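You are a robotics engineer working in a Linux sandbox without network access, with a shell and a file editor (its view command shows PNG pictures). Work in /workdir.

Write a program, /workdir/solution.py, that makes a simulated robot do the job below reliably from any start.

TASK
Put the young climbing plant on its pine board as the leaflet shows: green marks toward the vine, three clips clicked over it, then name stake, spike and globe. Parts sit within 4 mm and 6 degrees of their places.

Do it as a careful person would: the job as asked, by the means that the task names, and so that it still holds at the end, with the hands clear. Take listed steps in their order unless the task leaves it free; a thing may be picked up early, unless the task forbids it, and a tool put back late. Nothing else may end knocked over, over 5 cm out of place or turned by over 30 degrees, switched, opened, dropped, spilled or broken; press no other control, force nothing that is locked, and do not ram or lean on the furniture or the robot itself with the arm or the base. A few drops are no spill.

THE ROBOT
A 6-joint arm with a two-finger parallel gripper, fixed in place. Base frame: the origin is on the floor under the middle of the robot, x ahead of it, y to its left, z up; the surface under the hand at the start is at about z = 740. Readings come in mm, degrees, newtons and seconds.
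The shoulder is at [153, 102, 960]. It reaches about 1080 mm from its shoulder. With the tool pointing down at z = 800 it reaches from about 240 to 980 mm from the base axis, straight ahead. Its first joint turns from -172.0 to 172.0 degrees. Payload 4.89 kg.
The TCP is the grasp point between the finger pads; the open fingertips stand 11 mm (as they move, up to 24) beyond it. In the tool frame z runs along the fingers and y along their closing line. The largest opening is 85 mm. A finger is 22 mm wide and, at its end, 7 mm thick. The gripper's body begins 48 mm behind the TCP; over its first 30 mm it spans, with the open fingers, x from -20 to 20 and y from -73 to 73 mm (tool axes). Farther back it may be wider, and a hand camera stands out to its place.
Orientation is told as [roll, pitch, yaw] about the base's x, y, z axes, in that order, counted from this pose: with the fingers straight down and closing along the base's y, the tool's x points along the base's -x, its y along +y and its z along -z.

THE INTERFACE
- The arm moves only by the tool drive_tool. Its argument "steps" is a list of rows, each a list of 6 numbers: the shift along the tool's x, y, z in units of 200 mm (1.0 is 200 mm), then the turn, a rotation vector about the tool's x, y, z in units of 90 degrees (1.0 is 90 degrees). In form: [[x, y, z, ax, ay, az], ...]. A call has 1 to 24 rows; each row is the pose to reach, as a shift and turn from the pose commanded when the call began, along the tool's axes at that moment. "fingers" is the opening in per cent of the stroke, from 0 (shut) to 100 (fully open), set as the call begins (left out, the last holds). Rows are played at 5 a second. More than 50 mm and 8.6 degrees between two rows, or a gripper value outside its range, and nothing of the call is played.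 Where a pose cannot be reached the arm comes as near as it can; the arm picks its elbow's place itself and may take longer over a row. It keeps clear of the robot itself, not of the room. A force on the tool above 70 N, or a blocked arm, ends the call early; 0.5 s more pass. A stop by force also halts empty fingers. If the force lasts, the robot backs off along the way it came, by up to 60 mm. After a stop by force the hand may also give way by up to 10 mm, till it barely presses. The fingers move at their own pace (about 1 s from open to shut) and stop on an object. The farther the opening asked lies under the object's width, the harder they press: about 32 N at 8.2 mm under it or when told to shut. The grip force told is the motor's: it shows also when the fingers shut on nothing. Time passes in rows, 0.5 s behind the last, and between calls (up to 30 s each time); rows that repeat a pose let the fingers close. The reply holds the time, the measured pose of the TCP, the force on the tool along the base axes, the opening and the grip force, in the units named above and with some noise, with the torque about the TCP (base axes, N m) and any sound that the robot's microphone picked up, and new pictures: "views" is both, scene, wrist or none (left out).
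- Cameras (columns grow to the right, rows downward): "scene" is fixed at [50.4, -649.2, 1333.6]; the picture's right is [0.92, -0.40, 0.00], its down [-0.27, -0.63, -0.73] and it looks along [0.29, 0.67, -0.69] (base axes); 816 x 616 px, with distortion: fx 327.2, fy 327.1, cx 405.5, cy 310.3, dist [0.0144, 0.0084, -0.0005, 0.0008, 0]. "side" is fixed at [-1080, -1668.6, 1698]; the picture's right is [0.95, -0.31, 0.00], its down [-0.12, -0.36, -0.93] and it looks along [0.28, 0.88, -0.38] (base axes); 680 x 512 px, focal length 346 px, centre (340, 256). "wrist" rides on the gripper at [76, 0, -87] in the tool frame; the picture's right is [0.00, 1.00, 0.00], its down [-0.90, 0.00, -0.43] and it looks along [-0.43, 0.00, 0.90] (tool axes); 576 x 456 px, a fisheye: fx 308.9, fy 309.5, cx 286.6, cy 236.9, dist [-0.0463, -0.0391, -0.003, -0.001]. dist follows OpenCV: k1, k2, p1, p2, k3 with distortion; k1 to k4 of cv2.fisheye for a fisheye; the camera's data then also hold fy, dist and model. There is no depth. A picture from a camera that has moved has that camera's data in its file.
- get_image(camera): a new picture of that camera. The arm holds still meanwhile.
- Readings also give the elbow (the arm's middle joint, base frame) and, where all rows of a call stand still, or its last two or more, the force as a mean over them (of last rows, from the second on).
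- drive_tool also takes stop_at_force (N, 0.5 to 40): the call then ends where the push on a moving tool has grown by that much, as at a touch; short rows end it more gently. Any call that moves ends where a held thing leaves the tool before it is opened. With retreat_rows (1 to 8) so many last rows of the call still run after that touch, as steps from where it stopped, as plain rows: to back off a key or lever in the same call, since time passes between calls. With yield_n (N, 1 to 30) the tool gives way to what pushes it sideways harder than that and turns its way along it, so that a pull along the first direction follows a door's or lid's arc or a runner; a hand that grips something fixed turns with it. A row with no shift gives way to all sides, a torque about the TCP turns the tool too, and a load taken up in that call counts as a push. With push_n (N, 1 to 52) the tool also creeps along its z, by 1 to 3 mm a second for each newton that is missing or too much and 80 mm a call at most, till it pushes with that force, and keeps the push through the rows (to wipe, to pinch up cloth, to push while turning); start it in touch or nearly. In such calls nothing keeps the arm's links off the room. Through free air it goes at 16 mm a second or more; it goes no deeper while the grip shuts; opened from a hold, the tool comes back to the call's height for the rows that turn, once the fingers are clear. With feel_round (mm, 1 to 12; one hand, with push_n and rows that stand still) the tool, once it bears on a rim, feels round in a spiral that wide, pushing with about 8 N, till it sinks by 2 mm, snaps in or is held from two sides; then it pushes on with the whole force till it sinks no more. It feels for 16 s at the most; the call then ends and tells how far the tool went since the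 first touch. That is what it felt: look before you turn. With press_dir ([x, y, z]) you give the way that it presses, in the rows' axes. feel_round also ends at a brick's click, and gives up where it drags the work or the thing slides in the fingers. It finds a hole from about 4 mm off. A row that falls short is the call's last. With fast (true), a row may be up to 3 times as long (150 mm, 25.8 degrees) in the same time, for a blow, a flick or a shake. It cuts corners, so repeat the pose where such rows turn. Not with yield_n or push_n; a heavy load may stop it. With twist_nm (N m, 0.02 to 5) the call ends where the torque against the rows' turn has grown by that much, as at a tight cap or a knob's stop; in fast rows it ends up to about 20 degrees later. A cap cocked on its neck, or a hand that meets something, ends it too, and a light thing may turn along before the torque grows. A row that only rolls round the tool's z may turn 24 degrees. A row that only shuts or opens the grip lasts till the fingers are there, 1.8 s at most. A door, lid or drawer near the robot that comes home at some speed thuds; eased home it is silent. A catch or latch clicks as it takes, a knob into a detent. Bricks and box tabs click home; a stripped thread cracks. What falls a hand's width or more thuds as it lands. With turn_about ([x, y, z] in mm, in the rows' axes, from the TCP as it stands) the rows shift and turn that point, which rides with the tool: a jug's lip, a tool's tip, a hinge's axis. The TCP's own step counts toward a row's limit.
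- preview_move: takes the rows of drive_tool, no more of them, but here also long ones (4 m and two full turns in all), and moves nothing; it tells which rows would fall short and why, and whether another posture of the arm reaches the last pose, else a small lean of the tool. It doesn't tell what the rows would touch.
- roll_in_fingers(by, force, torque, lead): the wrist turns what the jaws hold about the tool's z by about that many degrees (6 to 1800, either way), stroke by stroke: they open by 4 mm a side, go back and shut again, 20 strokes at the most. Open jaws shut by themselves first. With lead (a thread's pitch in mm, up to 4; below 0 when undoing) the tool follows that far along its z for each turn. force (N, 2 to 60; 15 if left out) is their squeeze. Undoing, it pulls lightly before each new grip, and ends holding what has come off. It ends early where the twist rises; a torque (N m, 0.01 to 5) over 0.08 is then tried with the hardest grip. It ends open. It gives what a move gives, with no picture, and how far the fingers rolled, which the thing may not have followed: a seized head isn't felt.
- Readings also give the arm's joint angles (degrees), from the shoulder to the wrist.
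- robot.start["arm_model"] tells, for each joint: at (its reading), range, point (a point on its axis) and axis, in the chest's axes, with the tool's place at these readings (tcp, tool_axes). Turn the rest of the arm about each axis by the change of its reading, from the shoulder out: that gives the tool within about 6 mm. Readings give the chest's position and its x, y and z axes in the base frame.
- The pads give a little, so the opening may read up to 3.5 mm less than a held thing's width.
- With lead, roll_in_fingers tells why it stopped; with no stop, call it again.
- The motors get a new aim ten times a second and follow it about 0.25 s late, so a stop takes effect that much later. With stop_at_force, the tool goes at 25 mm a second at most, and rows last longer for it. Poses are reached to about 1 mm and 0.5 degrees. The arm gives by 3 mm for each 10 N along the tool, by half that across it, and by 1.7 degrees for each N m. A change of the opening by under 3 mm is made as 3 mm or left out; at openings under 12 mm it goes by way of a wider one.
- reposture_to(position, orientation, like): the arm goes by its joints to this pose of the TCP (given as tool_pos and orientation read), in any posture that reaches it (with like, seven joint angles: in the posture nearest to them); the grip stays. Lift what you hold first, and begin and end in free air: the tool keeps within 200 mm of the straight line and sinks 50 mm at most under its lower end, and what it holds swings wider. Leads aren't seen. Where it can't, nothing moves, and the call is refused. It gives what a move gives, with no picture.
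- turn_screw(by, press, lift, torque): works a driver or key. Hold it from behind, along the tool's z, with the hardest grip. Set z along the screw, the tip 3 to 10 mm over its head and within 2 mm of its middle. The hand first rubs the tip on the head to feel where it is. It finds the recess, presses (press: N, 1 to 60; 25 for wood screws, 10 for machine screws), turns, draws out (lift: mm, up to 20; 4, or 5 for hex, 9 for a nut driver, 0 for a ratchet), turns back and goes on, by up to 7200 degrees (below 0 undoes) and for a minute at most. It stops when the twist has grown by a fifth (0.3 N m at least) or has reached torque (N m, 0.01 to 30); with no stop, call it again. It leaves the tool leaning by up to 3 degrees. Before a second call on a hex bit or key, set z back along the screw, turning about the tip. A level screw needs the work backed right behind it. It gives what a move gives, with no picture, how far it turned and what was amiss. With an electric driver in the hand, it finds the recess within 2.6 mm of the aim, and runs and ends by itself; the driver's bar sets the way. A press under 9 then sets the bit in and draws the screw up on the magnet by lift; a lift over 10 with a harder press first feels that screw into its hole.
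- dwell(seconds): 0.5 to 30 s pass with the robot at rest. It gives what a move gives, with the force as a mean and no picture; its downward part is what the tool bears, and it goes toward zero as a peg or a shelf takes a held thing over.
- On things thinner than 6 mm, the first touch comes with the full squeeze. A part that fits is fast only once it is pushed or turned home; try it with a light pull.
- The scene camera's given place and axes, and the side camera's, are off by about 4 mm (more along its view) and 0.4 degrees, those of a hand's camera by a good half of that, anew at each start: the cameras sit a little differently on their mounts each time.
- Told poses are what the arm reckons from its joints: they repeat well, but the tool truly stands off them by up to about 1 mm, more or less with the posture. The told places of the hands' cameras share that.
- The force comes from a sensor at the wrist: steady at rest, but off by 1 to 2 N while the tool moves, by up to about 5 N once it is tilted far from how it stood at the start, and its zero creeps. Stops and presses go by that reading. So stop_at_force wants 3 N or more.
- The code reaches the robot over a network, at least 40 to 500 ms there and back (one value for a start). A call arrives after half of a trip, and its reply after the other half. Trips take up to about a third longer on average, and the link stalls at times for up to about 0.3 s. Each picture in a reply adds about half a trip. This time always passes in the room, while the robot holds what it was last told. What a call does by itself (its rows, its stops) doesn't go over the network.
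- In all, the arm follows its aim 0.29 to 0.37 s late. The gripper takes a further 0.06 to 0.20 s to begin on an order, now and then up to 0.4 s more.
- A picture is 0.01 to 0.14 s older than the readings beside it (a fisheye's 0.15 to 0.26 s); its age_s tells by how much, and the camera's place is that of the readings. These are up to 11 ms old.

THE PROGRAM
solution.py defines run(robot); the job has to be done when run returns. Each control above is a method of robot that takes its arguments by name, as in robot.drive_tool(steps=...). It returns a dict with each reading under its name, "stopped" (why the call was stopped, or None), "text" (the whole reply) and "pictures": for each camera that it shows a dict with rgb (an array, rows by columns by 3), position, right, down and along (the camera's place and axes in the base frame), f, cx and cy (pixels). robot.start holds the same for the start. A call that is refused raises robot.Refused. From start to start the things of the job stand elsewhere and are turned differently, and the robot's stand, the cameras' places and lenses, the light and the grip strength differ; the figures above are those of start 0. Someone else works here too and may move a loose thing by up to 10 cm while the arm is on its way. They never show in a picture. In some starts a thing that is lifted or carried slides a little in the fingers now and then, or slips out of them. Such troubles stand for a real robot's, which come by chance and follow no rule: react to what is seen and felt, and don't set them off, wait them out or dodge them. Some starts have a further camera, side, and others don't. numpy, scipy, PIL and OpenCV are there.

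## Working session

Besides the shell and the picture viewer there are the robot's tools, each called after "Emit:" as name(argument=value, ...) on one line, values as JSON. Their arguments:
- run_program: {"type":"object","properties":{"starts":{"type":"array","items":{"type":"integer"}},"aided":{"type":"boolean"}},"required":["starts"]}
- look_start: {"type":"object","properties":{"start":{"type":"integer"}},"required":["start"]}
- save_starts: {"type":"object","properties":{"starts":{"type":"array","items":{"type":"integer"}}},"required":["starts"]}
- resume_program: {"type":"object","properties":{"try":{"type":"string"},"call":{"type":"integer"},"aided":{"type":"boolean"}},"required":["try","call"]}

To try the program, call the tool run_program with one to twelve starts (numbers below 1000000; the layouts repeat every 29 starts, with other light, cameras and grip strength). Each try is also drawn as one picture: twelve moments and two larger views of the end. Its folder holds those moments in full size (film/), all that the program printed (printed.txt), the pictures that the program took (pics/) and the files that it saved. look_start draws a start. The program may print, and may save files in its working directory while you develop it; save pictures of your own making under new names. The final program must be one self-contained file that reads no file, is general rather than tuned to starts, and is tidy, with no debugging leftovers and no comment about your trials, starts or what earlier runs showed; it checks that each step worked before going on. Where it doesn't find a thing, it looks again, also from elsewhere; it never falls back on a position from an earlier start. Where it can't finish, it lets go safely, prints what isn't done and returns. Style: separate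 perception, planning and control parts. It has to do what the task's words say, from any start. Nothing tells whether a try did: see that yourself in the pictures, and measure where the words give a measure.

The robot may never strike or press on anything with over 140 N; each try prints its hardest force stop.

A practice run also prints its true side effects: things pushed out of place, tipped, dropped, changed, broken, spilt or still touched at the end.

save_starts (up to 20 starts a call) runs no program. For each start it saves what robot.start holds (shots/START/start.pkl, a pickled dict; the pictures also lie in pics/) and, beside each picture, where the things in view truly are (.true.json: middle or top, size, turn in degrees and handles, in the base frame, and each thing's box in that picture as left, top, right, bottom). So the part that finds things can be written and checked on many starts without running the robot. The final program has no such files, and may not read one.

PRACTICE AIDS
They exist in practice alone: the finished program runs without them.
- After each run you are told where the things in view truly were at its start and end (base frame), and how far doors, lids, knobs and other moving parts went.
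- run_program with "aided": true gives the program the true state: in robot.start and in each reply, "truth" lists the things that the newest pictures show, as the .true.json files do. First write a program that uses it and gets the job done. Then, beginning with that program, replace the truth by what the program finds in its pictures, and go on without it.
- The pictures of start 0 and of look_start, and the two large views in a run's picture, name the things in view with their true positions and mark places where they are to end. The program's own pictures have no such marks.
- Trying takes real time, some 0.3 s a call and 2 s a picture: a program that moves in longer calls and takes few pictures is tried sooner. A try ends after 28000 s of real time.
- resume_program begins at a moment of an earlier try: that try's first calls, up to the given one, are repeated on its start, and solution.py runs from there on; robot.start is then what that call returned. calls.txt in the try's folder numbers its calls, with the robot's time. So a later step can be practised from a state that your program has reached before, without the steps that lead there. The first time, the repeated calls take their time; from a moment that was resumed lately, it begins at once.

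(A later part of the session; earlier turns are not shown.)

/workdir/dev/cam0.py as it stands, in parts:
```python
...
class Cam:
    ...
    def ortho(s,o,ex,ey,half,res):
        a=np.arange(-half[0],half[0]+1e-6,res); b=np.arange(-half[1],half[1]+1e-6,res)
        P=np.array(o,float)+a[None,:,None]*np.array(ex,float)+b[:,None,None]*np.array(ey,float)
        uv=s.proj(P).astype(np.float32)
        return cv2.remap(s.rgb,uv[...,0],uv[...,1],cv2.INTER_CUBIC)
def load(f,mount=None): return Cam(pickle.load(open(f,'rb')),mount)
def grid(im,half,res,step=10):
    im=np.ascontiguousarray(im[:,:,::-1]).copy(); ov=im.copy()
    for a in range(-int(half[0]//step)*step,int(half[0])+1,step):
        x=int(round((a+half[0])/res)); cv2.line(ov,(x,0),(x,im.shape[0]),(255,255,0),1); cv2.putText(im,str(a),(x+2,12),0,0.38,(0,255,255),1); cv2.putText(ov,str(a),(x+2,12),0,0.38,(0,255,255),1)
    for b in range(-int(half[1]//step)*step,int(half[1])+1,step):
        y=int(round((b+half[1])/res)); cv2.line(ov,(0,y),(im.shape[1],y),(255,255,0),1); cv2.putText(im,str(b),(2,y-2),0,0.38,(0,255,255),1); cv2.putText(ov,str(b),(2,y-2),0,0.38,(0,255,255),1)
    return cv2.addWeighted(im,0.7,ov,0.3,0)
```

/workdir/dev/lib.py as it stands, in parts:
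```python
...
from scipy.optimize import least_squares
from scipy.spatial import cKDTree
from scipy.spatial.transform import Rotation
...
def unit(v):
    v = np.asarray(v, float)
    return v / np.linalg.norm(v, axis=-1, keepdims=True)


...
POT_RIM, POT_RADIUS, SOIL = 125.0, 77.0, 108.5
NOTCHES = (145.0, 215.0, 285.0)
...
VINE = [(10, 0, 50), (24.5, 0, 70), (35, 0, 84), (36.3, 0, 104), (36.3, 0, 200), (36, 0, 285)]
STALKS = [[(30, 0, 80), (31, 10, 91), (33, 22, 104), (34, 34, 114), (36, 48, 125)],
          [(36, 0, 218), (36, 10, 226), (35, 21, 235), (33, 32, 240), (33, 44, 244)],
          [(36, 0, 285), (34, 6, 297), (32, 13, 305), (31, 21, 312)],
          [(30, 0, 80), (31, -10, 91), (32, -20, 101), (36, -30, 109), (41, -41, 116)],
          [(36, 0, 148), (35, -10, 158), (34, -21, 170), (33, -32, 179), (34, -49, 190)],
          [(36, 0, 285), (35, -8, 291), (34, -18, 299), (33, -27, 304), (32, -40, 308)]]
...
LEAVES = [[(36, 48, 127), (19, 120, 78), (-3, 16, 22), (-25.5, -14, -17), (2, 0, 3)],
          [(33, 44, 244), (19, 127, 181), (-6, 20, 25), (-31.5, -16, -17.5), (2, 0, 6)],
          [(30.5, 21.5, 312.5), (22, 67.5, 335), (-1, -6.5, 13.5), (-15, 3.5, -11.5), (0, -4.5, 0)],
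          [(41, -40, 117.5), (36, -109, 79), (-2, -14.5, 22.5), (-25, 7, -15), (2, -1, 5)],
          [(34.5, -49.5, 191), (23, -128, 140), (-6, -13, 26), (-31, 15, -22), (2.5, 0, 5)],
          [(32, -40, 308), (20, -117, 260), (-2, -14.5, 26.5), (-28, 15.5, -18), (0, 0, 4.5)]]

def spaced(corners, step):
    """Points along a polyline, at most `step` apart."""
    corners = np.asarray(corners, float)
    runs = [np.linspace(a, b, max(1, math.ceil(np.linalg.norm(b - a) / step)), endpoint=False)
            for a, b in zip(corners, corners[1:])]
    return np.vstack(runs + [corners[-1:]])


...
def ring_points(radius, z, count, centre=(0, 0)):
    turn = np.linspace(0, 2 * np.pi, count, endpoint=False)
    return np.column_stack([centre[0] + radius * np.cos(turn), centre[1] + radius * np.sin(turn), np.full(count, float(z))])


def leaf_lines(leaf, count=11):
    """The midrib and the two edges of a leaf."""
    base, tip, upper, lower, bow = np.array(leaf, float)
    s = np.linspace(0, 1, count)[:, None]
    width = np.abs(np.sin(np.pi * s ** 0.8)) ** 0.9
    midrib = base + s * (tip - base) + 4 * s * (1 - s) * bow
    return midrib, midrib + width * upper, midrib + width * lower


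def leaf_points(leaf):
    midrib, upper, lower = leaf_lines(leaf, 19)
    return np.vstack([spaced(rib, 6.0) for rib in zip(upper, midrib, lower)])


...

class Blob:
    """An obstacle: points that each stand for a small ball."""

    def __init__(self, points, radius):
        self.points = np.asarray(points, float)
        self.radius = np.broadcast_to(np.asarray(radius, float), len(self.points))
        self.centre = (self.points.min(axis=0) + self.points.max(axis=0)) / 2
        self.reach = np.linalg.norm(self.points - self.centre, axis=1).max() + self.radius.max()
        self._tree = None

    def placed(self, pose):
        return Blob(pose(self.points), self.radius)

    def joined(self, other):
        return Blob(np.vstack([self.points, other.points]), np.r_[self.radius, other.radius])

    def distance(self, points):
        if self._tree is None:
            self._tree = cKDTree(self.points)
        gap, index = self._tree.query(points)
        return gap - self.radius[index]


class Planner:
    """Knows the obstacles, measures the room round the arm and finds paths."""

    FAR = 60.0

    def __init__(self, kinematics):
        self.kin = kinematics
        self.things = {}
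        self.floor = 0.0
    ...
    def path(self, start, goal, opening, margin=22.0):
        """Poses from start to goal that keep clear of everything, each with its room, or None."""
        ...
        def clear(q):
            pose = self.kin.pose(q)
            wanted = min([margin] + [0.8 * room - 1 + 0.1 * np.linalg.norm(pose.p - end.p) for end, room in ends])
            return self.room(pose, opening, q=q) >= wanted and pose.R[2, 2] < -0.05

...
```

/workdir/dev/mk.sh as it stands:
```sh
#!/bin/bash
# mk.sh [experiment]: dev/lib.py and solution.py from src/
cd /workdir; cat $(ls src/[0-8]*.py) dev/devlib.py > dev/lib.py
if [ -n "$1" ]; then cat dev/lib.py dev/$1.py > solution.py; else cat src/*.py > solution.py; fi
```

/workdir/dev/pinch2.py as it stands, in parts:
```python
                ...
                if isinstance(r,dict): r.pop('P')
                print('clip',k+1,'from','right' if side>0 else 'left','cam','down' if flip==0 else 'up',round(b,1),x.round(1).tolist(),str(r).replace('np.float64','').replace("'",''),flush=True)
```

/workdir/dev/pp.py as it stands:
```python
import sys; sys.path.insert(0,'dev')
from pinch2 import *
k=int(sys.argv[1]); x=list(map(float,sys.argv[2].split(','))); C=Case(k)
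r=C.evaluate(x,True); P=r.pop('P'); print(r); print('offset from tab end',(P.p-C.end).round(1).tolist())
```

View /workdir/v/a.png

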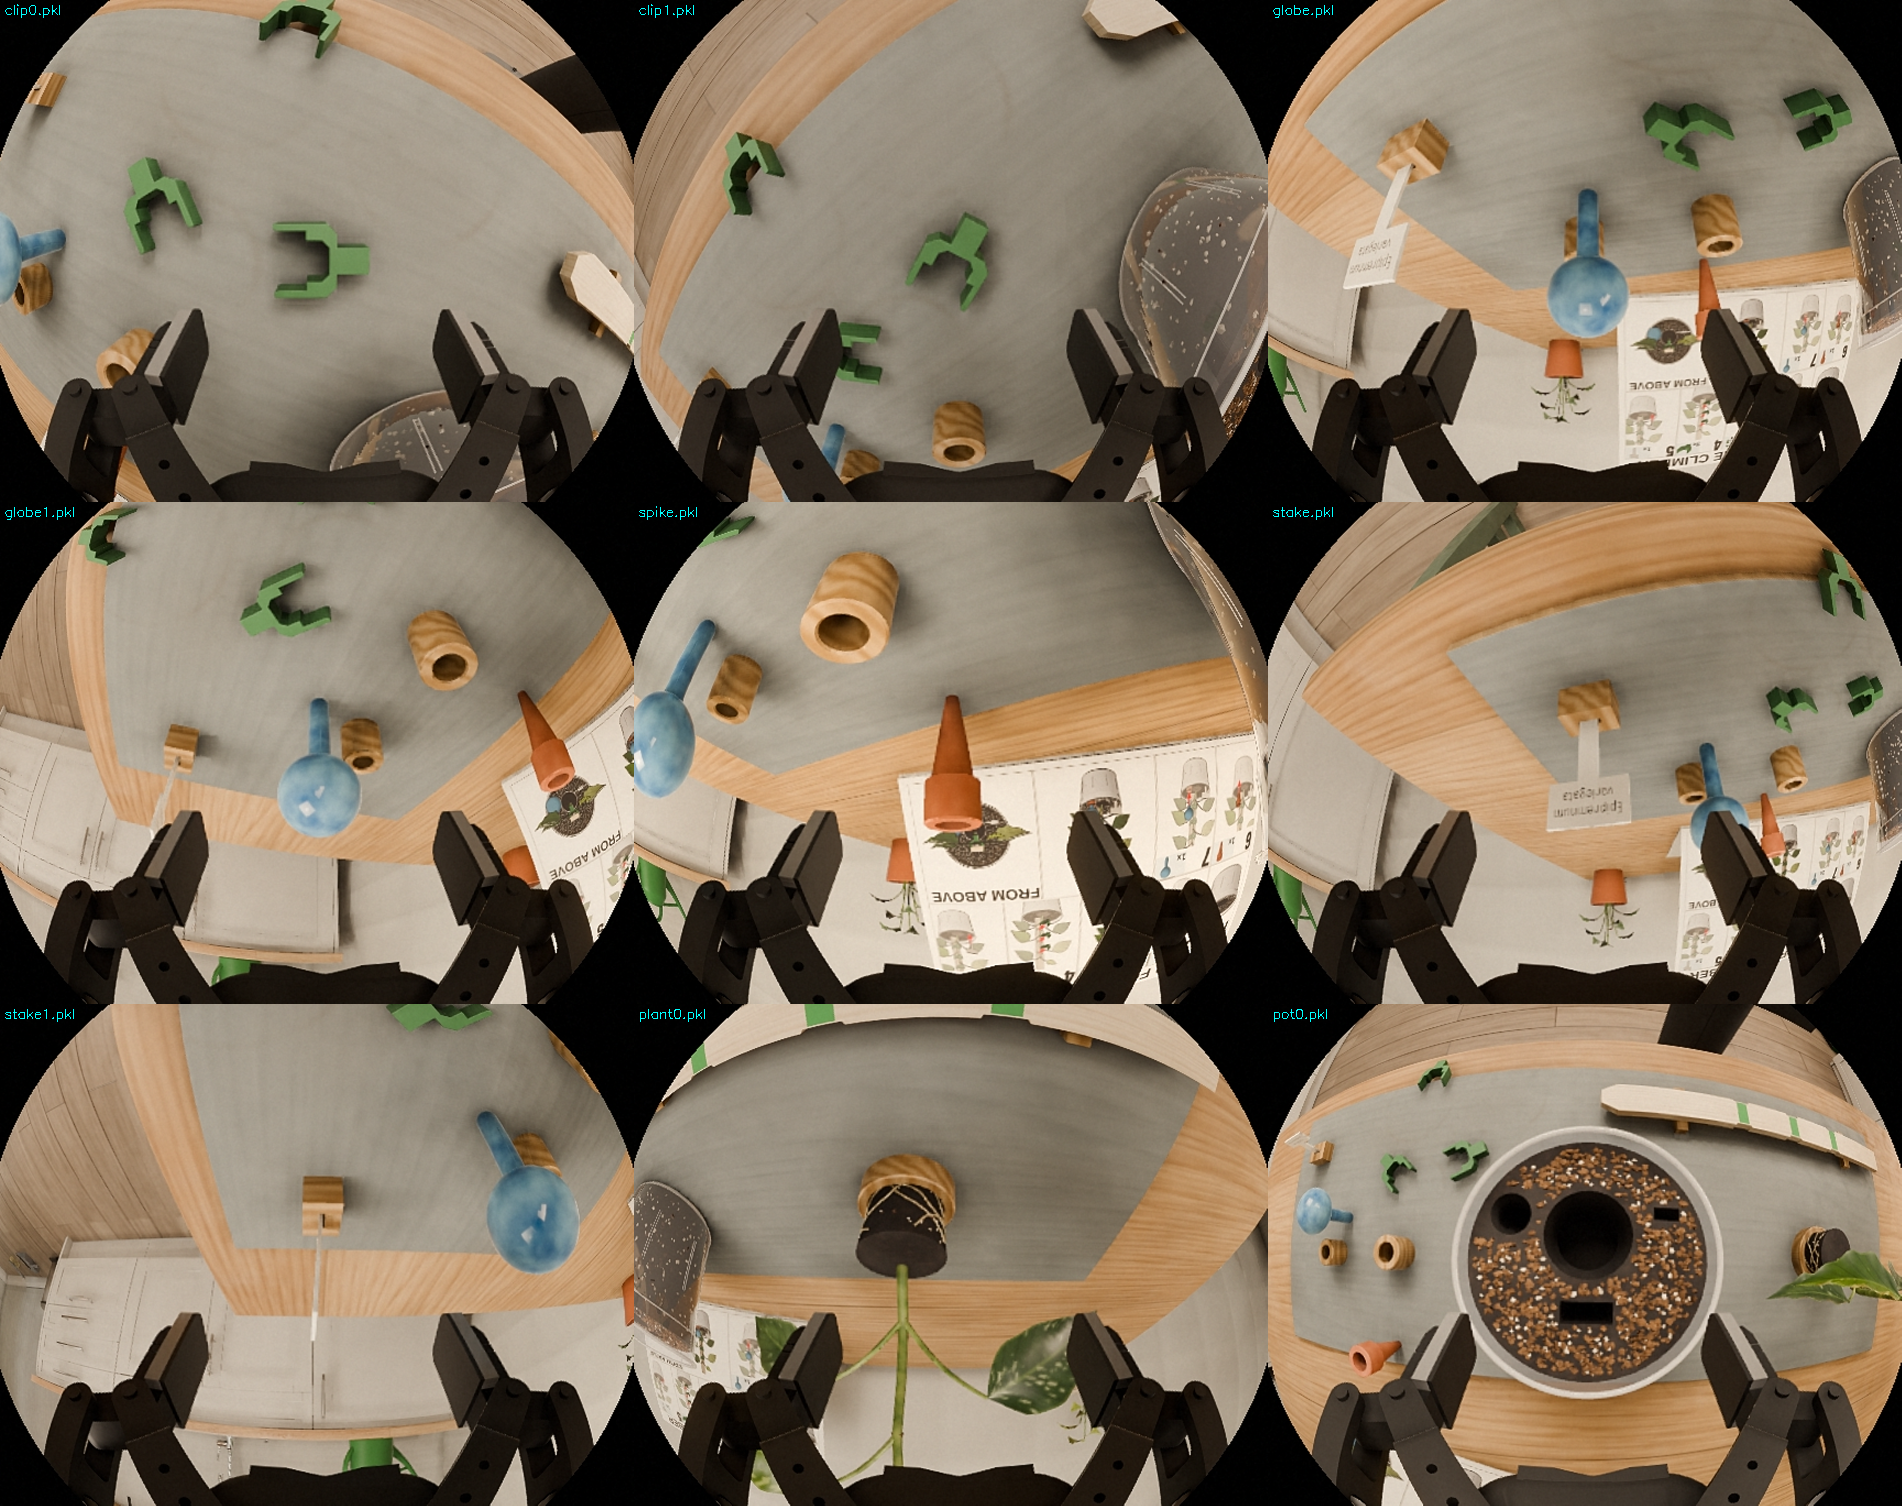

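```bash
cd /workdir; cat > dev/meas4.py <<'EOF'
import sys; sys.path.insert(0,'dev')
from cam0 import *
m=np.load('dev/mount0.npy'); R='runs/004_start0/'
def hd(a): return np.array([np.cos(np.radians(a)),np.sin(np.radians(a)),0])
def side(f,o,half,res):
    c=load(R+f,m); d=np.array(o)-c.p; d[2]=0; d/=np.linalg.norm(d); return grid(c.ortho(o,np.cross(d,[0,0,1]),[0,0,-1],half,res),half,res,5)
ims=[grid(load(R+'clip0.pkl',m).ortho([478,-397,763],hd(-68),hd(-158),(30,30),0.1),(30,30),0.1,5),
 side('globe.pkl',[529,-553,799],(33,55),0.11),side('spike.pkl',[668,-480,789],(25,45),0.09),
 grid(load(R+'stake.pkl',m).ortho([435,-627,797],hd(-91),[0,0,-1],(33,50),0.1),(33,50),0.1,5),
 side('plant0.pkl',[571,-30.4,789],(40,50),0.1)]
h=max(i.shape[0] for i in ims); ims=[cv2.copyMakeBorder(i,0,h-i.shape[0],0,0,0) for i in ims]
cv2.imwrite('v/a.png',np.hstack(ims[:3])); cv2.imwrite('v/b.png',np.hstack(ims[3:]))
EOF
python3 dev/meas4.py
```

```text
(no output)
```

View /workdir/v/a.png

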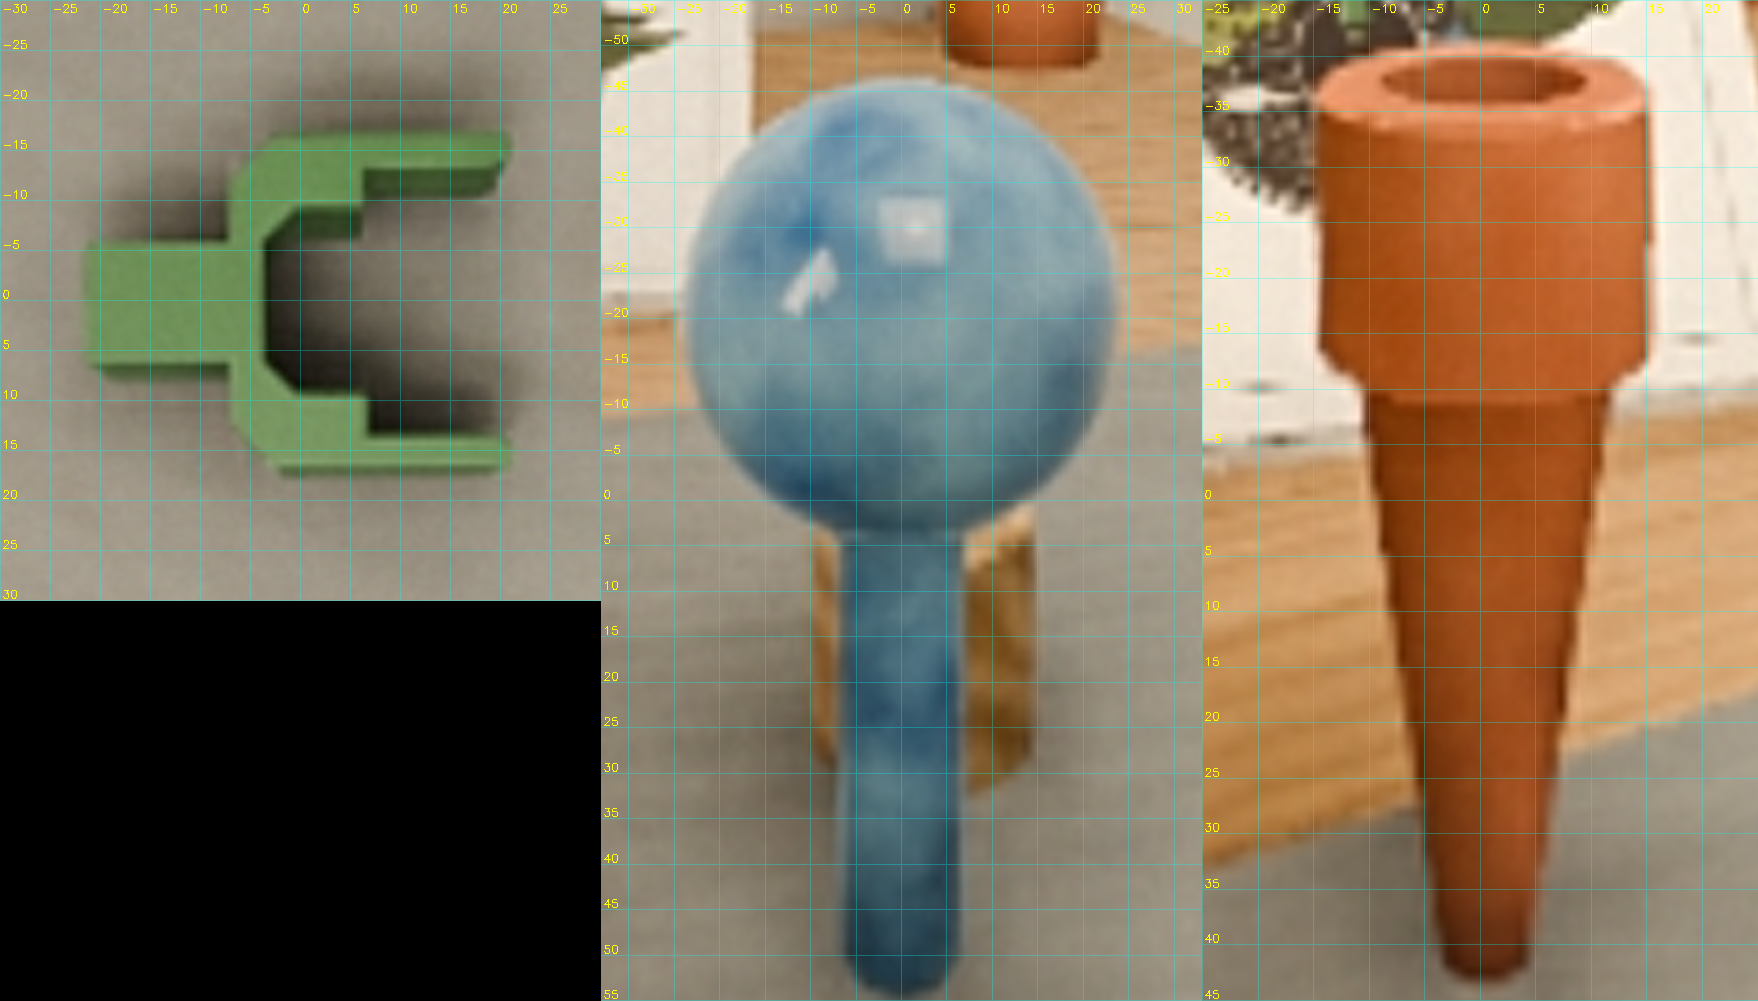

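View /workdir/v/b.png

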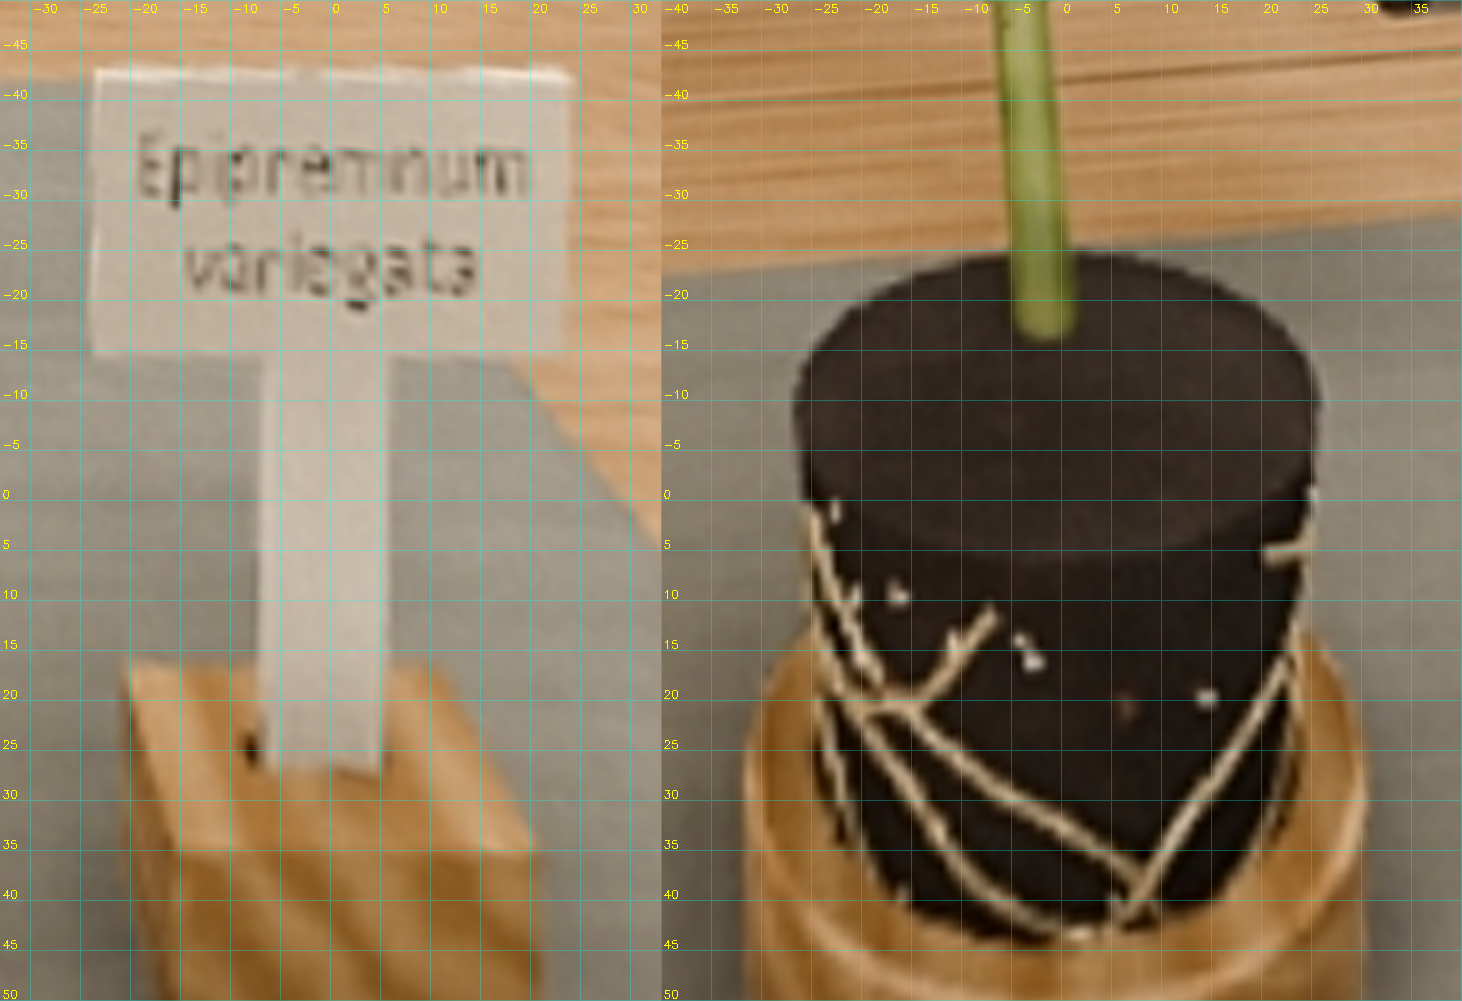

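```bash
cd /workdir; cat dev/ls2.py; python3 dev/ls2.py 2>&1 | head -70
```

```text
import json,pickle,sys,numpy as np
for s in range(0,40):
    T={}
    for cam in ['side','wrist','scene']:
        try: th=json.load(open(f'shots/{s}/pics/000_{cam}.true.json'))['things']
        except: continue
        for t in th:
            T[(t['name'],tuple(t['centre']))]=t
    L=list(T.values())
    g=lambda n:[t for t in L if n in t['name']]
    b=g('pine board')[0]
    o=f"{s:2d} board {b['centre'][:2]} y{b['yaw']:.0f} "
    for n in ['nursery','climbing','name stake','spike','globe','kit board','leaflet']:
        x=g(n)
        o+=f"| {n[:5]} "+(f"{int(x[0]['centre'][0])},{int(x[0]['centre'][1])},{int(x[0]['centre'][2])} y{x[0]['yaw']:.0f} t{x[0]['tilt']}" if x else '-')
    print(o)
    print('      clips',[(*map(int,t['centre']),int(t['yaw']),t['tilt']) for t in g('clip')])
 0 board [431.0, -66.0] y-1 | nurse 581,-280,811 y-91 t0| climb 580,-30,918 y-91 t0| name  435,-627,797 y-91 t3| spike 668,-480,788 y149 t0| globe 529,-553,797 y-31 t0| kit b 536,-279,761 y-91 t0| leafl 905,-414,873 y-104 t0
      clips [(478, -397, 756, -158, 90), (482, -483, 756, -44, 90), (366, -449, 754, -92, 112)]
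 1 board [480.0, 125.0] y44 | nurse 784,34,811 y38 t0| climb 559,256,918 y-46 t0| name  883,-265,797 y-46 t3| spike 833,-85,788 y-22 t0| globe 978,-77,797 y-19 t0| kit b 705,50,761 y-46 t0| leafl -
      clips [(619, -83, 756, -108, 90), (889, -312, 756, 103, 90), (879, -123, 756, -48, 90)]
 2 board [433.0, 13.0] y45 | nurse 774,-78,811 y-164 t0| climb 510,146,918 y-45 t0| name  838,-373,797 y-45 t3| spike 585,-175,788 y84 t0| globe 896,-190,797 y61 t0| kit b 658,-59,761 y-45 t0| leafl -
      clips [(790, -277, 756, 67, 90), (814, -414, 756, 107, 90), (734, -355, 756, 28, 90)]
 3 board [494.0, -23.0] y43 | nurse 750,-71,811 y-47 t0| climb 575,107,918 y-47 t0| name  889,-421,797 y-47 t3| spike 724,-247,788 y-77 t0| globe 1012,-259,797 y-60 t0| kit b -| leafl -
      clips [(834, -290, 756, 177, 90), (826, -434, 756, 152, 90), (857, -125, 756, 171, 90)]
 4 board [469.0, 30.0] y47 | nurse 750,17,811 y151 t0| climb 540,166,918 y-43 t0| name  893,-336,797 y-43 t3| spike 558,-117,788 y123 t0| globe 977,-239,797 y144 t0| kit b 698,-32,761 y-43 t0| leafl -
      clips [(954, -84, 756, -118, 90), (802, -313, 756, 47, 90), (847, -379, 756, 159, 90)]
 5 board [438.0, 14.0] y45 | nurse 697,-25,811 y-45 t0| climb 515,147,918 y-45 t0| name  847,-369,797 y-45 t3| spike 799,-98,788 y156 t0| globe 977,-310,797 y99 t0| kit b -| leafl -
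      clips [(698, -287, 756, -72, 90), (532, 8, 756, -76, 90), (724, -360, 752, 45, 90)]
 6 board [489.0, 28.0] y45 | nurse 764,0,811 y-60 t0| climb 566,160,918 y-45 t0| name  896,-358,797 y-45 t3| spike 831,-245,788 y-160 t0| globe 991,-139,797 y-108 t0| kit b -| leafl -
      clips [(531, 92, 756, 109, 90), (786, -165, 756, 110, 90), (889, -62, 756, -165, 90)]
 7 board [578.0, 91.0] y0 | nurse 740,-162,811 y-19 t0| climb 727,130,918 y-90 t0| name  593,-470,797 y-90 t3| spike 579,-165,788 y159 t0| globe 688,-514,797 y46 t0| kit b 687,-120,761 y-90 t0| leafl -
      clips [(599, -530, 756, 22, 90), (621, -386, 756, -77, 90), (579, -336, 756, -170, 90)]
 8 board [453.0, -15.0] y47 | nurse 743,-45,811 y160 t0| climb 526,120,918 y-43 t0| name  873,-387,797 y-43 t3| spike 794,-213,788 y-76 t0| globe 1008,-301,797 y-63 t0| kit b -| leafl -
      clips [(474, -91, 756, 98, 90), (800, -298, 756, 79, 90), (871, -120, 756, 96, 90)]
 9 board [581.0, 494.0] y0 | nurse 754,244,811 y166 t0| climb 729,535,918 y-90 t0| name  603,-66,797 y-90 t3| spike 537,235,788 y13 t0| globe 730,-80,797 y98 t0| kit b 693,284,761 y-90 t0| leafl -
      clips [(624, 425, 756, -48, 90), (534, 362, 756, 156, 90), (579, -136, 756, -165, 90)]
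10 board [445.0, -4.0] y47 | nurse 704,-36,811 y-43 t0| climb 517,131,918 y-43 t0| name  864,-375,797 y-43 t3| spike 938,-128,788 y87 t0| globe 984,-197,797 y-164 t0| kit b 673,-68,761 y-43 t0| leafl -
      clips [(812, -226, 756, 56, 90), (786, -163, 756, -81, 90), (779, -399, 754, 106, 77)]
11 board [503.0, 8.0] y46 | nurse 798,-22,811 y10 t0| climb 578,142,918 y-44 t0| name  917,-370,797 y-44 t3| spike 915,-223,788 y64 t0| globe 954,-334,797 y133 t0| kit b 730,-60,761 y-44 t0| leafl -
      clips [(842, -376, 756, 63, 90), (699, -231, 756, -71, 90), (886, -298, 756, -25, 90)]
12 board [420.0, 50.0] y0 | nurse 599,-198,811 y-55 t0| climb 568,90,918 y-90 t0| name  438,-510,797 y-90 t3| spike 436,-454,788 y-10 t0| globe 550,-545,797 y-175 t0| kit b -| leafl -
      clips [(674, -406, 756, -89, 90), (525, -381, 756, 20, 90), (447, -590, 753, 104, 86)]
13 board [510.0, -57.0] y44 | nurse 807,-131,811 y140 t0| climb 587,76,918 y-46 t0| name  914,-444,797 y-46 t3| spike 875,-405,788 y-24 t0| globe 1058,-270,797 y97 t0| kit b -| leafl -
      clips [(766, 4, 756, 77, 90), (852, -302, 756, 123, 90), (790, -305, 756, -72, 90)]
14 board [420.0, -50.0] y0 | nurse 575,-260,811 y-90 t0| climb 568,-10,918 y-90 t0| name  438,-610,797 y-90 t3| spike 450,-717,754 y-176 t89| globe 569,-598,797 y139 t0| kit b 530,-260,761 y-90 t0| leafl -
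      clips [(478, -409, 756, -13, 90), (513, -499, 756, 96, 90), (396, -441, 756, 164, 90)]
15 board [403.0, 49.0] y45 | nurse 674,45,811 y-149 t0| climb 479,182,918 y-45 t0| name  812,-334,797 y-45 t3| spike 798,-78,788 y-110 t0| globe 847,-246,797 y-129 t0| kit b 629,-21,761 y-45 t0| leafl -
      clips [(753, -385, 754, 151, 75), (764, -229, 756, 124, 90), (877, -68, 756, 87, 90)]
16 board [330.0, 250.0] y47 | nurse 611,248,811 y168 t0| climb 401,386,918 y-43 t0| name  755,-116,797 y-43 t3| spike 659,37,788 y-104 t0| globe 836,-8,797 y152 t0| kit b 559,189,761 y-43 t0| leafl -
      clips [(738, 34, 756, 60, 90), (544, 47, 756, -53, 90), (626, -64, 756, -61, 90)]
17 board [197.0, 533.0] y47 | nurse 456,501,811 y-43 t0| climb 270,668,918 y-43 t0| name  617,161,797 y-43 t3| spike 590,411,788 y123 t0| globe 723,190,797 y47 t0| kit b 425,468,761 y-43 t0| leafl -
      clips [(267, 539, 756, -121, 90), (308, 532, 756, 44, 90), (594, 76, 753, 138, 72)]
18 board [320.0, -350.0] y0 | nurse 510,-614,811 y9 t0| climb 468,-310,918 y-90 t0| name  338,-910,797 y-90 t3| spike 430,-761,788 y-34 t0| globe 534,-828,797 y-37 t0| kit b -| leafl -
      clips [(385, -438, 756, -89, 90), (278, -685, 756, 112, 90), (377, -708, 756, 142, 90)]
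19 board [446.0, 9.0] y44 | nurse 774,-58,811 y-149 t0| climb 524,141,918 y-46 t0| name  851,-379,797 y-46 t3| spike 777,-235,788 y-34 t0| globe 966,-230,797 y145 t0| kit b -| leafl -
      clips [(837, -470, 754, -117, 94), (695, -205, 756, 21, 90), (617, -206, 756, 85, 90)]
20 board [509.0, -57.0] y45 | nurse 767,-95,811 y-45 t0| climb 586,76,918 y-45 t0| name  918,-440,797 y-45 t3| spike 663,-238,788 y-90 t0| globe 985,-275,797 y-91 t0| kit b 735,-127,761 y-45 t0| leafl -
      clips [(814, -246, 756, -68, 90), (830, -182, 756, -64, 90), (810, -378, 756, 106, 90)]
21 board [570.0, -45.0] y45 | nurse 828,-85,811 y-45 t0| climb 647,88,918 y-45 t0| name  977,-430,797 y-45 t3| spike 919,-228,788 y32 t0| globe 1004,-341,797 y119 t0| kit b 796,-117,761 y-45 t0| leafl -
      clips [(956, -123, 756, -144, 90), (932, -457, 756, -17, 90), (845, -243, 756, 144, 90)]
22 board [420.0, 142.0] y1 | nurse 600,-106,811 y32 t0| climb 568,184,918 y-89 t0| name  448,-418,797 y-89 t3| spike 562,-284,788 y-175 t0| globe 605,-417,797 y-125 t0| kit b -| leafl -
      clips [(666, -308, 756, -126, 90), (414, -161, 756, 98, 90), (478, -377, 756, -64, 90)]
23 board [474.0, 49.0] y45 | nurse 732,11,811 y-45 t0| climb 550,182,918 y-45 t0| name  882,-334,797 y-45 t3| spike 804,-83,788 y-58 t0| globe 1016,-268,797 y-52 t0| kit b -| leafl -
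      clips [(831, -234, 756, -68, 90), (630, -123, 756, -66, 90), (801, -316, 756, -116, 90)]
24 board [433.0, -6.0] y47 | nurse 714,-43,811 y140 t0| climb 506,129,918 y-43 t0| name  852,-378,797 y-43 t3| spike 782,-402,788 y-88 t0| globe 862,-225,797 y-31 t0| kit b -| leafl -
      clips [(803, -141, 756, 19, 90), (876, -433, 756, 174, 90), (648, -268, 756, -67, 90)]
25 board [459.0, 8.0] y44 | nurse 746,-59,811 y-17 t0| climb 538,139,918 y-46 t0| name  859,-384,797 y-46 t3| spike 595,-185,788 y149 t0| globe 971,-240,797 y-70 t0| kit b 683,-67,761 y-46 t0| leafl -
      clips [(638, -230, 756, 37, 90), (864, -453, 756, -126, 90), (930, -177, 756, 92, 90)]
26 board [415.0, 42.0] y2 | nurse 583,-202,811 y138 t0| climb 561,87,918 y-88 t0| name  452,-517,797 y-88 t3| spike 572,-397,788 y4 t0| globe 527,-568,797 y133 t0| kit b 532,-164,761 y-88 t0| leafl -
      clips [(446, -422, 756, -81, 90), (490, -368, 756, 27, 90), (407, -547, 756, -168, 90)]
27 board [496.0, 23.0] y45 | nurse 760,1,811 y-127 t0| climb 572,157,918 y-45 t0| name  907,-358,797 y-45 t3| spike 908,-110,788 y-72 t0| globe 897,-227,797 y168 t0| kit b 723,-46,761 y-45 t0| leafl -
      clips [(793, -256, 756, -103, 90), (601, -155, 755, -72, 111), (794, -156, 756, -48, 90)]
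28 board [332.0, 262.0] y45 | nurse 595,246,811 y28 t0| climb 409,395,918 y-45 t0| name  741,-122,797 y-45 t3| spike 671,-4,788 y36 t0| globe 862,-11,797 y81 t0| kit b -| leafl -
      clips [(794, -136, 756, -164, 90), (752, 120, 756, -105, 90), (624, 79, 756, 57, 90)]
29 board [431.0, -67.0] y-1 | nurse 581,-280,811 y-91 t0| climb 580,-30,918 y-91 t0| name  435,-627,797 y-91 t3| spike 668,-481,788 y149 t0| globe 529,-553,797 y-31 t0| kit b -| leafl -
      clips [(478, -397, 756, -158, 90), (482, -484, 756, -44, 90), (366, -450, 754, -92, 112)]
30 board [480.0, 125.0] y44 | nurse 784,34,811 y38 t0| climb 559,256,918 y-46 t0| name  883,-265,797 y-46 t3| spike 833,-85,788 y-22 t0| globe 978,-77,797 y-19 t0| kit b -| leafl -
      clips [(619, -83, 756, -108, 90), (889, -312, 756, 103, 90), (879, -123, 756, -48, 90)]
31 board [433.0, 13.0] y45 | nurse 774,-78,811 y-164 t0| climb 510,146,918 y-45 t0| name  838,-373,797 y-45 t3| spike 585,-175,788 y84 t0| globe 896,-190,797 y61 t0| kit b 658,-59,761 y-45 t0| leafl -
      clips [(790, -277, 756, 67, 90), (814, -414, 756, 107, 90), (734, -355, 756, 28, 90)]
32 board [494.0, -23.0] y43 | nurse 750,-71,811 y-47 t0| climb 575,107,918 y-47 t0| name  889,-421,797 y-47 t3| spike 724,-247,788 y-77 t0| globe 1012,-259,797 y-60 t0| kit b -| leafl -
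      clips [(834, -290, 756, 177, 90), (826, -434, 756, 152, 90), (857, -125, 756, 171, 90)]
33 board [469.0, 30.0] y47 | nurse 750,17,811 y151 t0| climb 540,166,918 y-43 t0| name  893,-336,797 y-43 t3| spike 558,-117,788 y123 t0| globe 977,-239,797 y144 t0| kit b 698,-32,761 y-43 t0| leafl -
      clips [(954, -84, 756, -118, 90), (802, -313, 756, 47, 90), (847, -379, 756, 159, 90)]
34 board [438.0, 14.0] y45 | nurse 697,-25,811 y-45 t0| climb 515,147,918 y-45 t0| name  847,-369,797 y-45 t3| spike 799,-98,788 y156 t0| globe 977,-310,797 y99 t0| kit b -| leafl -
      clips [(698, -287, 756, -72, 90), (532, 8, 756, -76, 90), (724, -360, 752, 45, 90)]
```

```bash
cd /workdir; cat dev/e4.py dev/e5.py | head -90; cat runs/006_start0/printed.txt | cut -c1-200 | head -50
```

```text
def run(robot):
    a=Arm(robot)
    pot=np.array([581.,-280,0]); ph=-1; f=hd(ph); l=hd(ph+90)
    # board
    ax=hd(89); g=np.array([431,-66,767.])-20*ax
    R=toolR(89,-45); p=g-14*R[:,2]
    a.go([440,-200,1100],toolR(45,-20)); a.go(p-R[:,2]*60+[0,0,80],R,fingers=60); a.go(p-R[:,2]*50); a.go(p,step=15,hold=1); a.show(); a.snap('b0')
    a.grip(0,6); a.show(); a.snap('b1')
    a.go(p+[0,0,60],step=15,hold=2); a.show(); a.go([440,-130,1080]); a.snap('b2'); tr(a,'pine')
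    R2=toolR(ph,45); t=pot+30*f+Z*(857.5+180)-14*R2[:,2]
    a.go([480,-230,1130],toolR(60,0));  a.go(t+Z*60,R2,hold=2); a.show(); a.go(t+Z*8,hold=2); a.show(); a.snap('b3'); tr(a,'pine')
    for k in range(8):
        a.go(a.p-Z*14,step=4,stop_at_force=8,v=True)
        if a.last['stopped']: break
    tr(a,'pine','nursery'); a.snap('b4')
    a.go(a.p-Z*14,step=2,stop_at_force=20,v=True);  tr(a,'pine','nursery')
    a.go(a.p+Z*6,step=2,v=True);a.go(a.p+Z*4,step=2,v=True);a.go(a.p+Z*4,step=2,v=True); tr(a,'pine','nursery')
    a.go(a.p-Z*20,step=2,stop_at_force=10,v=True); a.go(a.p+Z*3)
    a.grip(55); a.go(a.p-f*70+Z*20); tr(a,'pine','nursery'); a.snap('b5')
def run(robot):
    a=Arm(robot)
    pot=np.array([581.,-280,0]); ph=-1; f=hd(ph); l=hd(ph+90)
    R=toolR(ph,45); d=R[:,2]
    plug=np.array([571,-30,749.]); g=plug+22*f+64.5*Z; p=g-19*d
    a.go([470,-270,960],R); a.go([500,-30,920],R,fingers=24/85*100); a.go(p-40*d,hold=1); a.snap('p0'); a.go(p,step=10,hold=1); a.show(); a.snap('p1')
    a.grip(0,6); a.show(); a.snap('p2'); tr(a,'climb')
    a.go(p+Z*30,step=8,hold=2); a.show(); tr(a,'climb')
    t=pot-16*f+22*f+Z*(857.5+64.5)-19*d
    a.go([p[0]-25,p[1],t[2]+25],step=25); a.go(t+Z*25-f*40,step=25); a.go(t+Z*6,step=15,hold=1); a.snap('p3'); tr(a,'climb')
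    a.go(a.p-Z*66,step=4,stop_at_force=5,v=True); tr(a,'climb','nursery'); a.snap('p4')
    a.grip(20); a.go(a.p-d*50); tr(a,'climb','nursery','pine'); a.snap('p5')
    # clip
    a.go([480,-400,950],toolR(46,45))
    R=toolR(46,45); d=R[:,2]; s=hd(46); c=np.array([482,-483,749.]); T=c-13*s+9.5*Z; p=T-23.5*d
    a.go(p+Z*150,R,fingers=26/85*100); a.go(p+Z*25); a.go(p,step=8,hold=1); a.snap('c0'); a.grip(0,6); a.show(); a.snap('c1')
    a.go(p+Z*170); R=toolR(ph,45); d=R[:,2]
    t=pot+17.7*f+Z*917-13*f+9.5*Z-23.5*d
    a.go(t-f*50,R); a.go(t-f*22,hold=1); a.snap('c2'); tr(a,'clip')
    for k in range(10):
        a.go(a.p+f*3,step=1.5,hold=2,v=True)
        if k in(4,6,7,9): a.snap(f'c3{k}'); tr(a,'clip','pine','nursery')
    a.go(t,hold=1); a.grip(26); a.go(a.p-f*40); a.snap('c4'); tr(a,'clip','pine','nursery')
 t 7.6 p [430.7, -76.1, 776.8] o [0.2, 45.1, 89.0] F [-1.0, 2.6, 0.0] M [-0.34, -0.21, 0.04] w 51.3 0.1 None ["joints allow a turn about the tool's z of: [270.0, -70.0]"]
 t 10.5 p [430.6, -75.9, 776.9] o [0.2, 45.1, 89.0] F [-1.2, 2.8, -0.1] M [-0.37, -0.23, 0.06] w 29.9 31.9 None ['mean force: [-1.14, 2.72, 0.07]', "joints allow a turn about the tool's z of: [270.0, 
 t 12.8 p [430.6, -76.1, 837.3] o [0.2, 45.1, 89.0] F [-0.7, 2.5, -1.7] M [-0.4, -0.17, -0.03] w 29.9 32.1 None ['mean force: [-1.01, 2.35, -1.52]', "joints allow a turn about the tool's z of: [270.0,
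   truth [('notched pine', [440.0, -121.0, 1071.0], -1.0, 0)]
 t 21.2 p [600.6, -280.9, 1107.4] o [0.0, -44.9, -1.1] F [-0.6, -3.4, -2.6] M [0.4, -0.22, 0.4] w 29.9 31.8 None ['mean force: [-0.06, -3.63, -2.07]', "joints allow a turn about the tool's z of: [210.
 t 22.8 p [600.7, -280.9, 1055.3] o [0.0, -44.9, -1.0] F [-0.5, -3.2, -2.3] M [0.38, -0.15, 0.38] w 29.9 31.7 None ['mean force: [-0.19, -3.44, -2.28]', "joints allow a turn about the tool's z of: [21
   truth [('notched pine', [611.0, -281.0, 1065.0], -91.0, 90)]
 t 25.0 p [600.9, -280.8, 1041.4] o [0.0, -44.9, -1.0] F [-0.3, -3.9, -2.3] M [0.46, -0.13, 0.46] w 29.9 31.9 None ["joints allow a turn about the tool's z of: [210.0, -130.0]"]
 t 26.6 p [601.3, -280.6, 1027.7] o [0.0, -44.9, -1.0] F [-0.2, -3.5, -2.2] M [0.39, -0.14, 0.43] w 29.9 31.9 None ["joints allow a turn about the tool's z of: [210.0, -130.0]"]
 t 28.2 p [601.0, -280.7, 1013.3] o [-0.1, -44.9, -1.0] F [-0.4, -3.8, -2.6] M [0.42, -0.19, 0.42] w 29.9 31.6 None ["joints allow a turn about the tool's z of: [210.0, -130.0]"]
 t 29.8 p [600.6, -280.7, 999.1] o [-0.1, -44.9, -1.0] F [-0.2, -3.7, -2.3] M [0.4, -0.14, 0.44] w 29.9 31.6 None ["joints allow a turn about the tool's z of: [210.0, -130.0]"]
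 t 31.4 p [600.7, -280.6, 985.4] o [-0.1, -44.9, -1.0] F [0.2, -3.7, -2.1] M [0.38, -0.09, 0.43] w 29.9 31.7 None ["joints allow a turn about the tool's z of: [210.0, -130.0]"]
 t 33.0 p [600.8, -280.8, 971.6] o [0.0, -44.9, -1.0] F [-0.1, -3.8, -2.7] M [0.41, -0.16, 0.46] w 29.9 31.6 None ["joints allow a turn about the tool's z of: [210.0, -130.0]"]
 t 34.4 p [601.0, -280.8, 969.6] o [-0.1, -45.0, -1.0] F [-0.3, -3.3, -1.3] M [0.36, -0.25, 0.4] w 29.9 31.6 stopped in row 3: the force on the tool changed by as much as was asked; the commanded pose
   truth [('notched pine', [611.0, -281.0, 979.0], -91.0, 90), ('filled nurse', [581.0, -280.0, 811.0], -91.0, 0)]
 t 36.8 p [600.4, -280.9, 969.3] o [0.0, -45.3, -0.9] F [0.2, -4.0, -1.2] M [0.41, -0.3, 0.45] w 29.9 31.5 stopped in row 6: the force on the tool changed by as much as was asked; the commanded pose n
   truth [('notched pine', [610.0, -281.0, 979.0], -91.0, 90), ('filled nurse', [581.0, -280.0, 811.0], -91.0, 0)]
 t 38.5 p [600.6, -280.9, 975.6] o [0.1, -45.2, -1.0] F [-0.6, -3.7, -3.2] M [0.4, -0.31, 0.41] w 29.9 32.1 None ["joints allow a turn about the tool's z of: [210.0, -130.0]"]
 t 39.6 p [600.7, -281.0, 978.7] o [0.1, -45.1, -1.0] F [-0.3, -3.6, -2.8] M [0.44, -0.2, 0.44] w 29.9 32.0 None ["joints allow a turn about the tool's z of: [210.0, -130.0]"]
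 t 40.8 p [600.6, -281.0, 982.5] o [0.1, -45.1, -1.0] F [-0.5, -3.9, -3.0] M [0.43, -0.23, 0.46] w 29.9 31.8 None ["joints allow a turn about the tool's z of: [210.0, -130.0]"]
   truth [('notched pine', [611.0, -281.0, 992.0], -91.0, 90), ('filled nurse', [581.0, -280.0, 811.0], -91.0, 0)]
 t 43.9 p [600.5, -281.0, 969.5] o [0.1, -45.3, -1.0] F [-0.1, -3.4, -0.8] M [0.36, -0.22, 0.4] w 29.9 32.2 stopped in row 10: the force on the tool changed by as much as was asked; the commanded pose
   truth [('notched pine', [611.0, -280.0, 979.0], -91.0, 90), ('filled nurse', [581.0, -280.0, 811.0], -91.0, 0)]
```

```bash
cd /workdir; sed -i 's/from scipy.spatial import cKDTree/from scipy.spatial import ConvexHull, cKDTree/' src/10_geometry.py
python3 - <<'EOF'
s=open('src/45_world.py').read()
i=s.index('class Blob:'); j=s.index('class Planner:')
blob=s[i:j]; open('src/45_world.py','w').write(s[:i]+s[j:])
g=open('src/10_geometry.py').read()
p=open('src/20_parts.py').read()
i=p.index('def spaced'); j=p.index('def leaf_lines')
helpers=p[i:j]
open('src/10_geometry.py','w').write(g+'\n\n'+helpers+'''def extruded(outline, low, high, axis=2):
    """The corners of a convex outline drawn out along an axis."""
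    return np.vstack([np.insert(np.array(outline, float), axis, level, axis=1) for level in (low, high)])


def turned(profile, count=24):
    """The corners of a convex body of revolution about z, from (radius, z) pairs."""
    return np.vstack([ring_points(radius, z, count) for radius, z in profile])


def rod(a, b, radius):
    """The corners of a round rod."""
    along = unit(np.subtract(b, a))
    side = unit(np.cross(along, Y if abs(along[1]) < 0.8 else X))
    ring = ring_points(radius, 0, 10) @ np.array([side, np.cross(along, side), along])
    return np.vstack([ring + a, ring + b])


def skin(pieces, step):
    """Points about `step` apart on the faces of convex pieces."""
    points = []
    for piece in pieces:
        for a, b, c in piece[ConvexHull(piece).simplices]:
            count = math.ceil(1.5 * max(np.linalg.norm(a - b), np.linalg.norm(a - c), np.linalg.norm(b - c)) / step)
            u, v = np.triu_indices(count + 1)
            points.append(a + np.outer(u, b - a) / count + np.outer(count - v, c - a) / count)
    points = np.vstack(list(pieces) + points)
    return points[np.unique(np.round(points / step), axis=0, return_index=True)[1]]


'''+blob.rstrip()+'\n')
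open('src/20_parts.py','w').write(p[:i]+p[j:]+'''

def board_pieces():
    levels = [(0, 7), (16, 15)]
    for notch in NOTCHES:
        levels += [(notch - 8.75, 15), (notch - 8.75, 13), (notch + 8.75, 13), (notch + 8.75, 15)]
    levels += [(400, 15)]
    pieces = []
    for low, high in zip(levels, levels[1:]):
        if high[0] > low[0]:
            cuts = spaced([low, high], 32.0)
            pieces += [extruded([(-u, a), (u, a), (v, b), (-v, b)], -6, 6, 0) for (a, u), (b, v) in zip(cuts, cuts[1:])]
    return pieces


def clip_pieces():
    half = [[(-7, 6), (-7, 12), (-2.5, 16.6), (-0.5, 16.6), (-0.5, 9.3), (-3.5, 6)],
            [(-0.5, 9.3), (-0.5, 16.6), (6.3, 16.6), (6.3, 9.3)],
            [(6.3, 13.3), (6.3, 16.6), (21, 16.6), (21, 13.3)]]
    outlines = [[(-21, -6), (-21, 6), (-3.5, 6), (-3.5, -6)]] + half + [np.array(outline) * (1, -1) for outline in half]
    return [extruded(outline, -7, 7) for outline in outlines]


PLUG = turned([(22.5, 0), (25.5, 50)])
BALL = turned([(24 * math.sin(a), 72 - 24 * math.cos(a)) for a in np.radians(np.arange(7.5, 180, 15))])
PIECES = {
    "pot": [turned([(60, 0), (72, SOIL)]), turned([(POT_RADIUS, POT_RIM - 8), (POT_RADIUS, POT_RIM)])],
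    "board": board_pieces(),
    "clip": clip_pieces(),
    "stake": [extruded([(-6, 0), (6, 0), (6, 60), (-6, 60)], -1, 1, 0), extruded([(-23, 60), (23, 60), (23, 88), (-23, 88)], -1, 1, 0)],
    "spike": [turned([(4, 0), (11.2, 54)]), turned([(15, 54), (15, 78)])],
    "globe": [turned([(5.5, 0), (6.5, 50)]), BALL],
}
BLOBS = {name: Blob(skin(PIECES[name], 4.5), 0.5) for name in ("clip", "stake", "spike", "globe")}
BLOBS["board"] = Blob(skin(PIECES["board"], 7.0), 1.0)
BLOBS["pot"] = Blob(skin(PIECES["pot"][:1], 11.0), 1.0).joined(Blob(turned([(74, POT_RIM - 9), (75, POT_RIM - 2)], 80), 2.0))
BLOBS["plant"] = (Blob(skin([PLUG], 7.0), 0.5).joined(Blob(spaced(VINE, 4.0), 3.2))
                  .joined(Blob(np.vstack([spaced(stalk, 4.0) for stalk in STALKS]), 2.0))
                  .joined(Blob(np.vstack([leaf_points(leaf) for leaf in LEAVES]), 0.0)))
''')
EOF
sed -i 's/ and pose.R\[2, 2\] < -0.05/ and pose.R[2, 2] < 0.3/' src/45_world.py
dev/mk.sh; cd dev; time python3 -c "
from lib import *
print({k:len(b.points) for k,b in BLOBS.items()},len(PIECES['board']))"; cd ..; for p in "0 -124.5,61.4,0,15.3,2.7" "1 -116.5,88.5,22.4,-10.5,-1.6" "1 -120.5,97.3,16.1,1.9,-2.1" "2 -105.4,66.8,1.2,6.4,-4.7"; do python3 dev/pp.py $p | sed 's/np.float64//g'; done
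```

```text
{'clip': 256, 'stake': 127, 'spike': 339, 'globe': 532, 'board': 743, 'pot': 862, 'plant': 1391} 16
{'plant': (5.9), 'back': (4.8), 'hard': (5.7), 'w': (45.1), 'ang': 26, 'fr': 10, 'at': [-12.2, 10.4], 'a': [4.5, 7.0], 'b': [-15.0, 11.0]}
offset from tab end [21.8, -3.6, 22.6]
{'plant': (13.2), 'back': (11.2), 'hard': (13.8), 'w': (52.4), 'ang': 38, 'fr': 6, 'at': [-11.9, 14.4], 'a': [6.0, -6.6], 'b': [-15.0, 18.0]}
offset from tab end [30.8, 9.4, -1.1]
{'plant': (14.6), 'back': (13.9), 'hard': (14.5), 'w': (53.3), 'ang': 42, 'fr': 18, 'at': [-11.9, 19.5], 'a': [6.0, -6.6], 'b': [-15.0, 24.0]}
offset from tab end [29.6, 9.6, 5.0]
{'plant': (12.2), 'back': (13.7), 'hard': (12.8), 'w': (45.6), 'ang': 30, 'fr': 19, 'at': [-10.3, 14.9], 'a': [5.8, 2.6], 'b': [-13.0, 17.0]}
offset from tab end [26.0, 15.2, 16.7]
real	0m1.016s
user	0m1.101s
sys	0m0.097s
```

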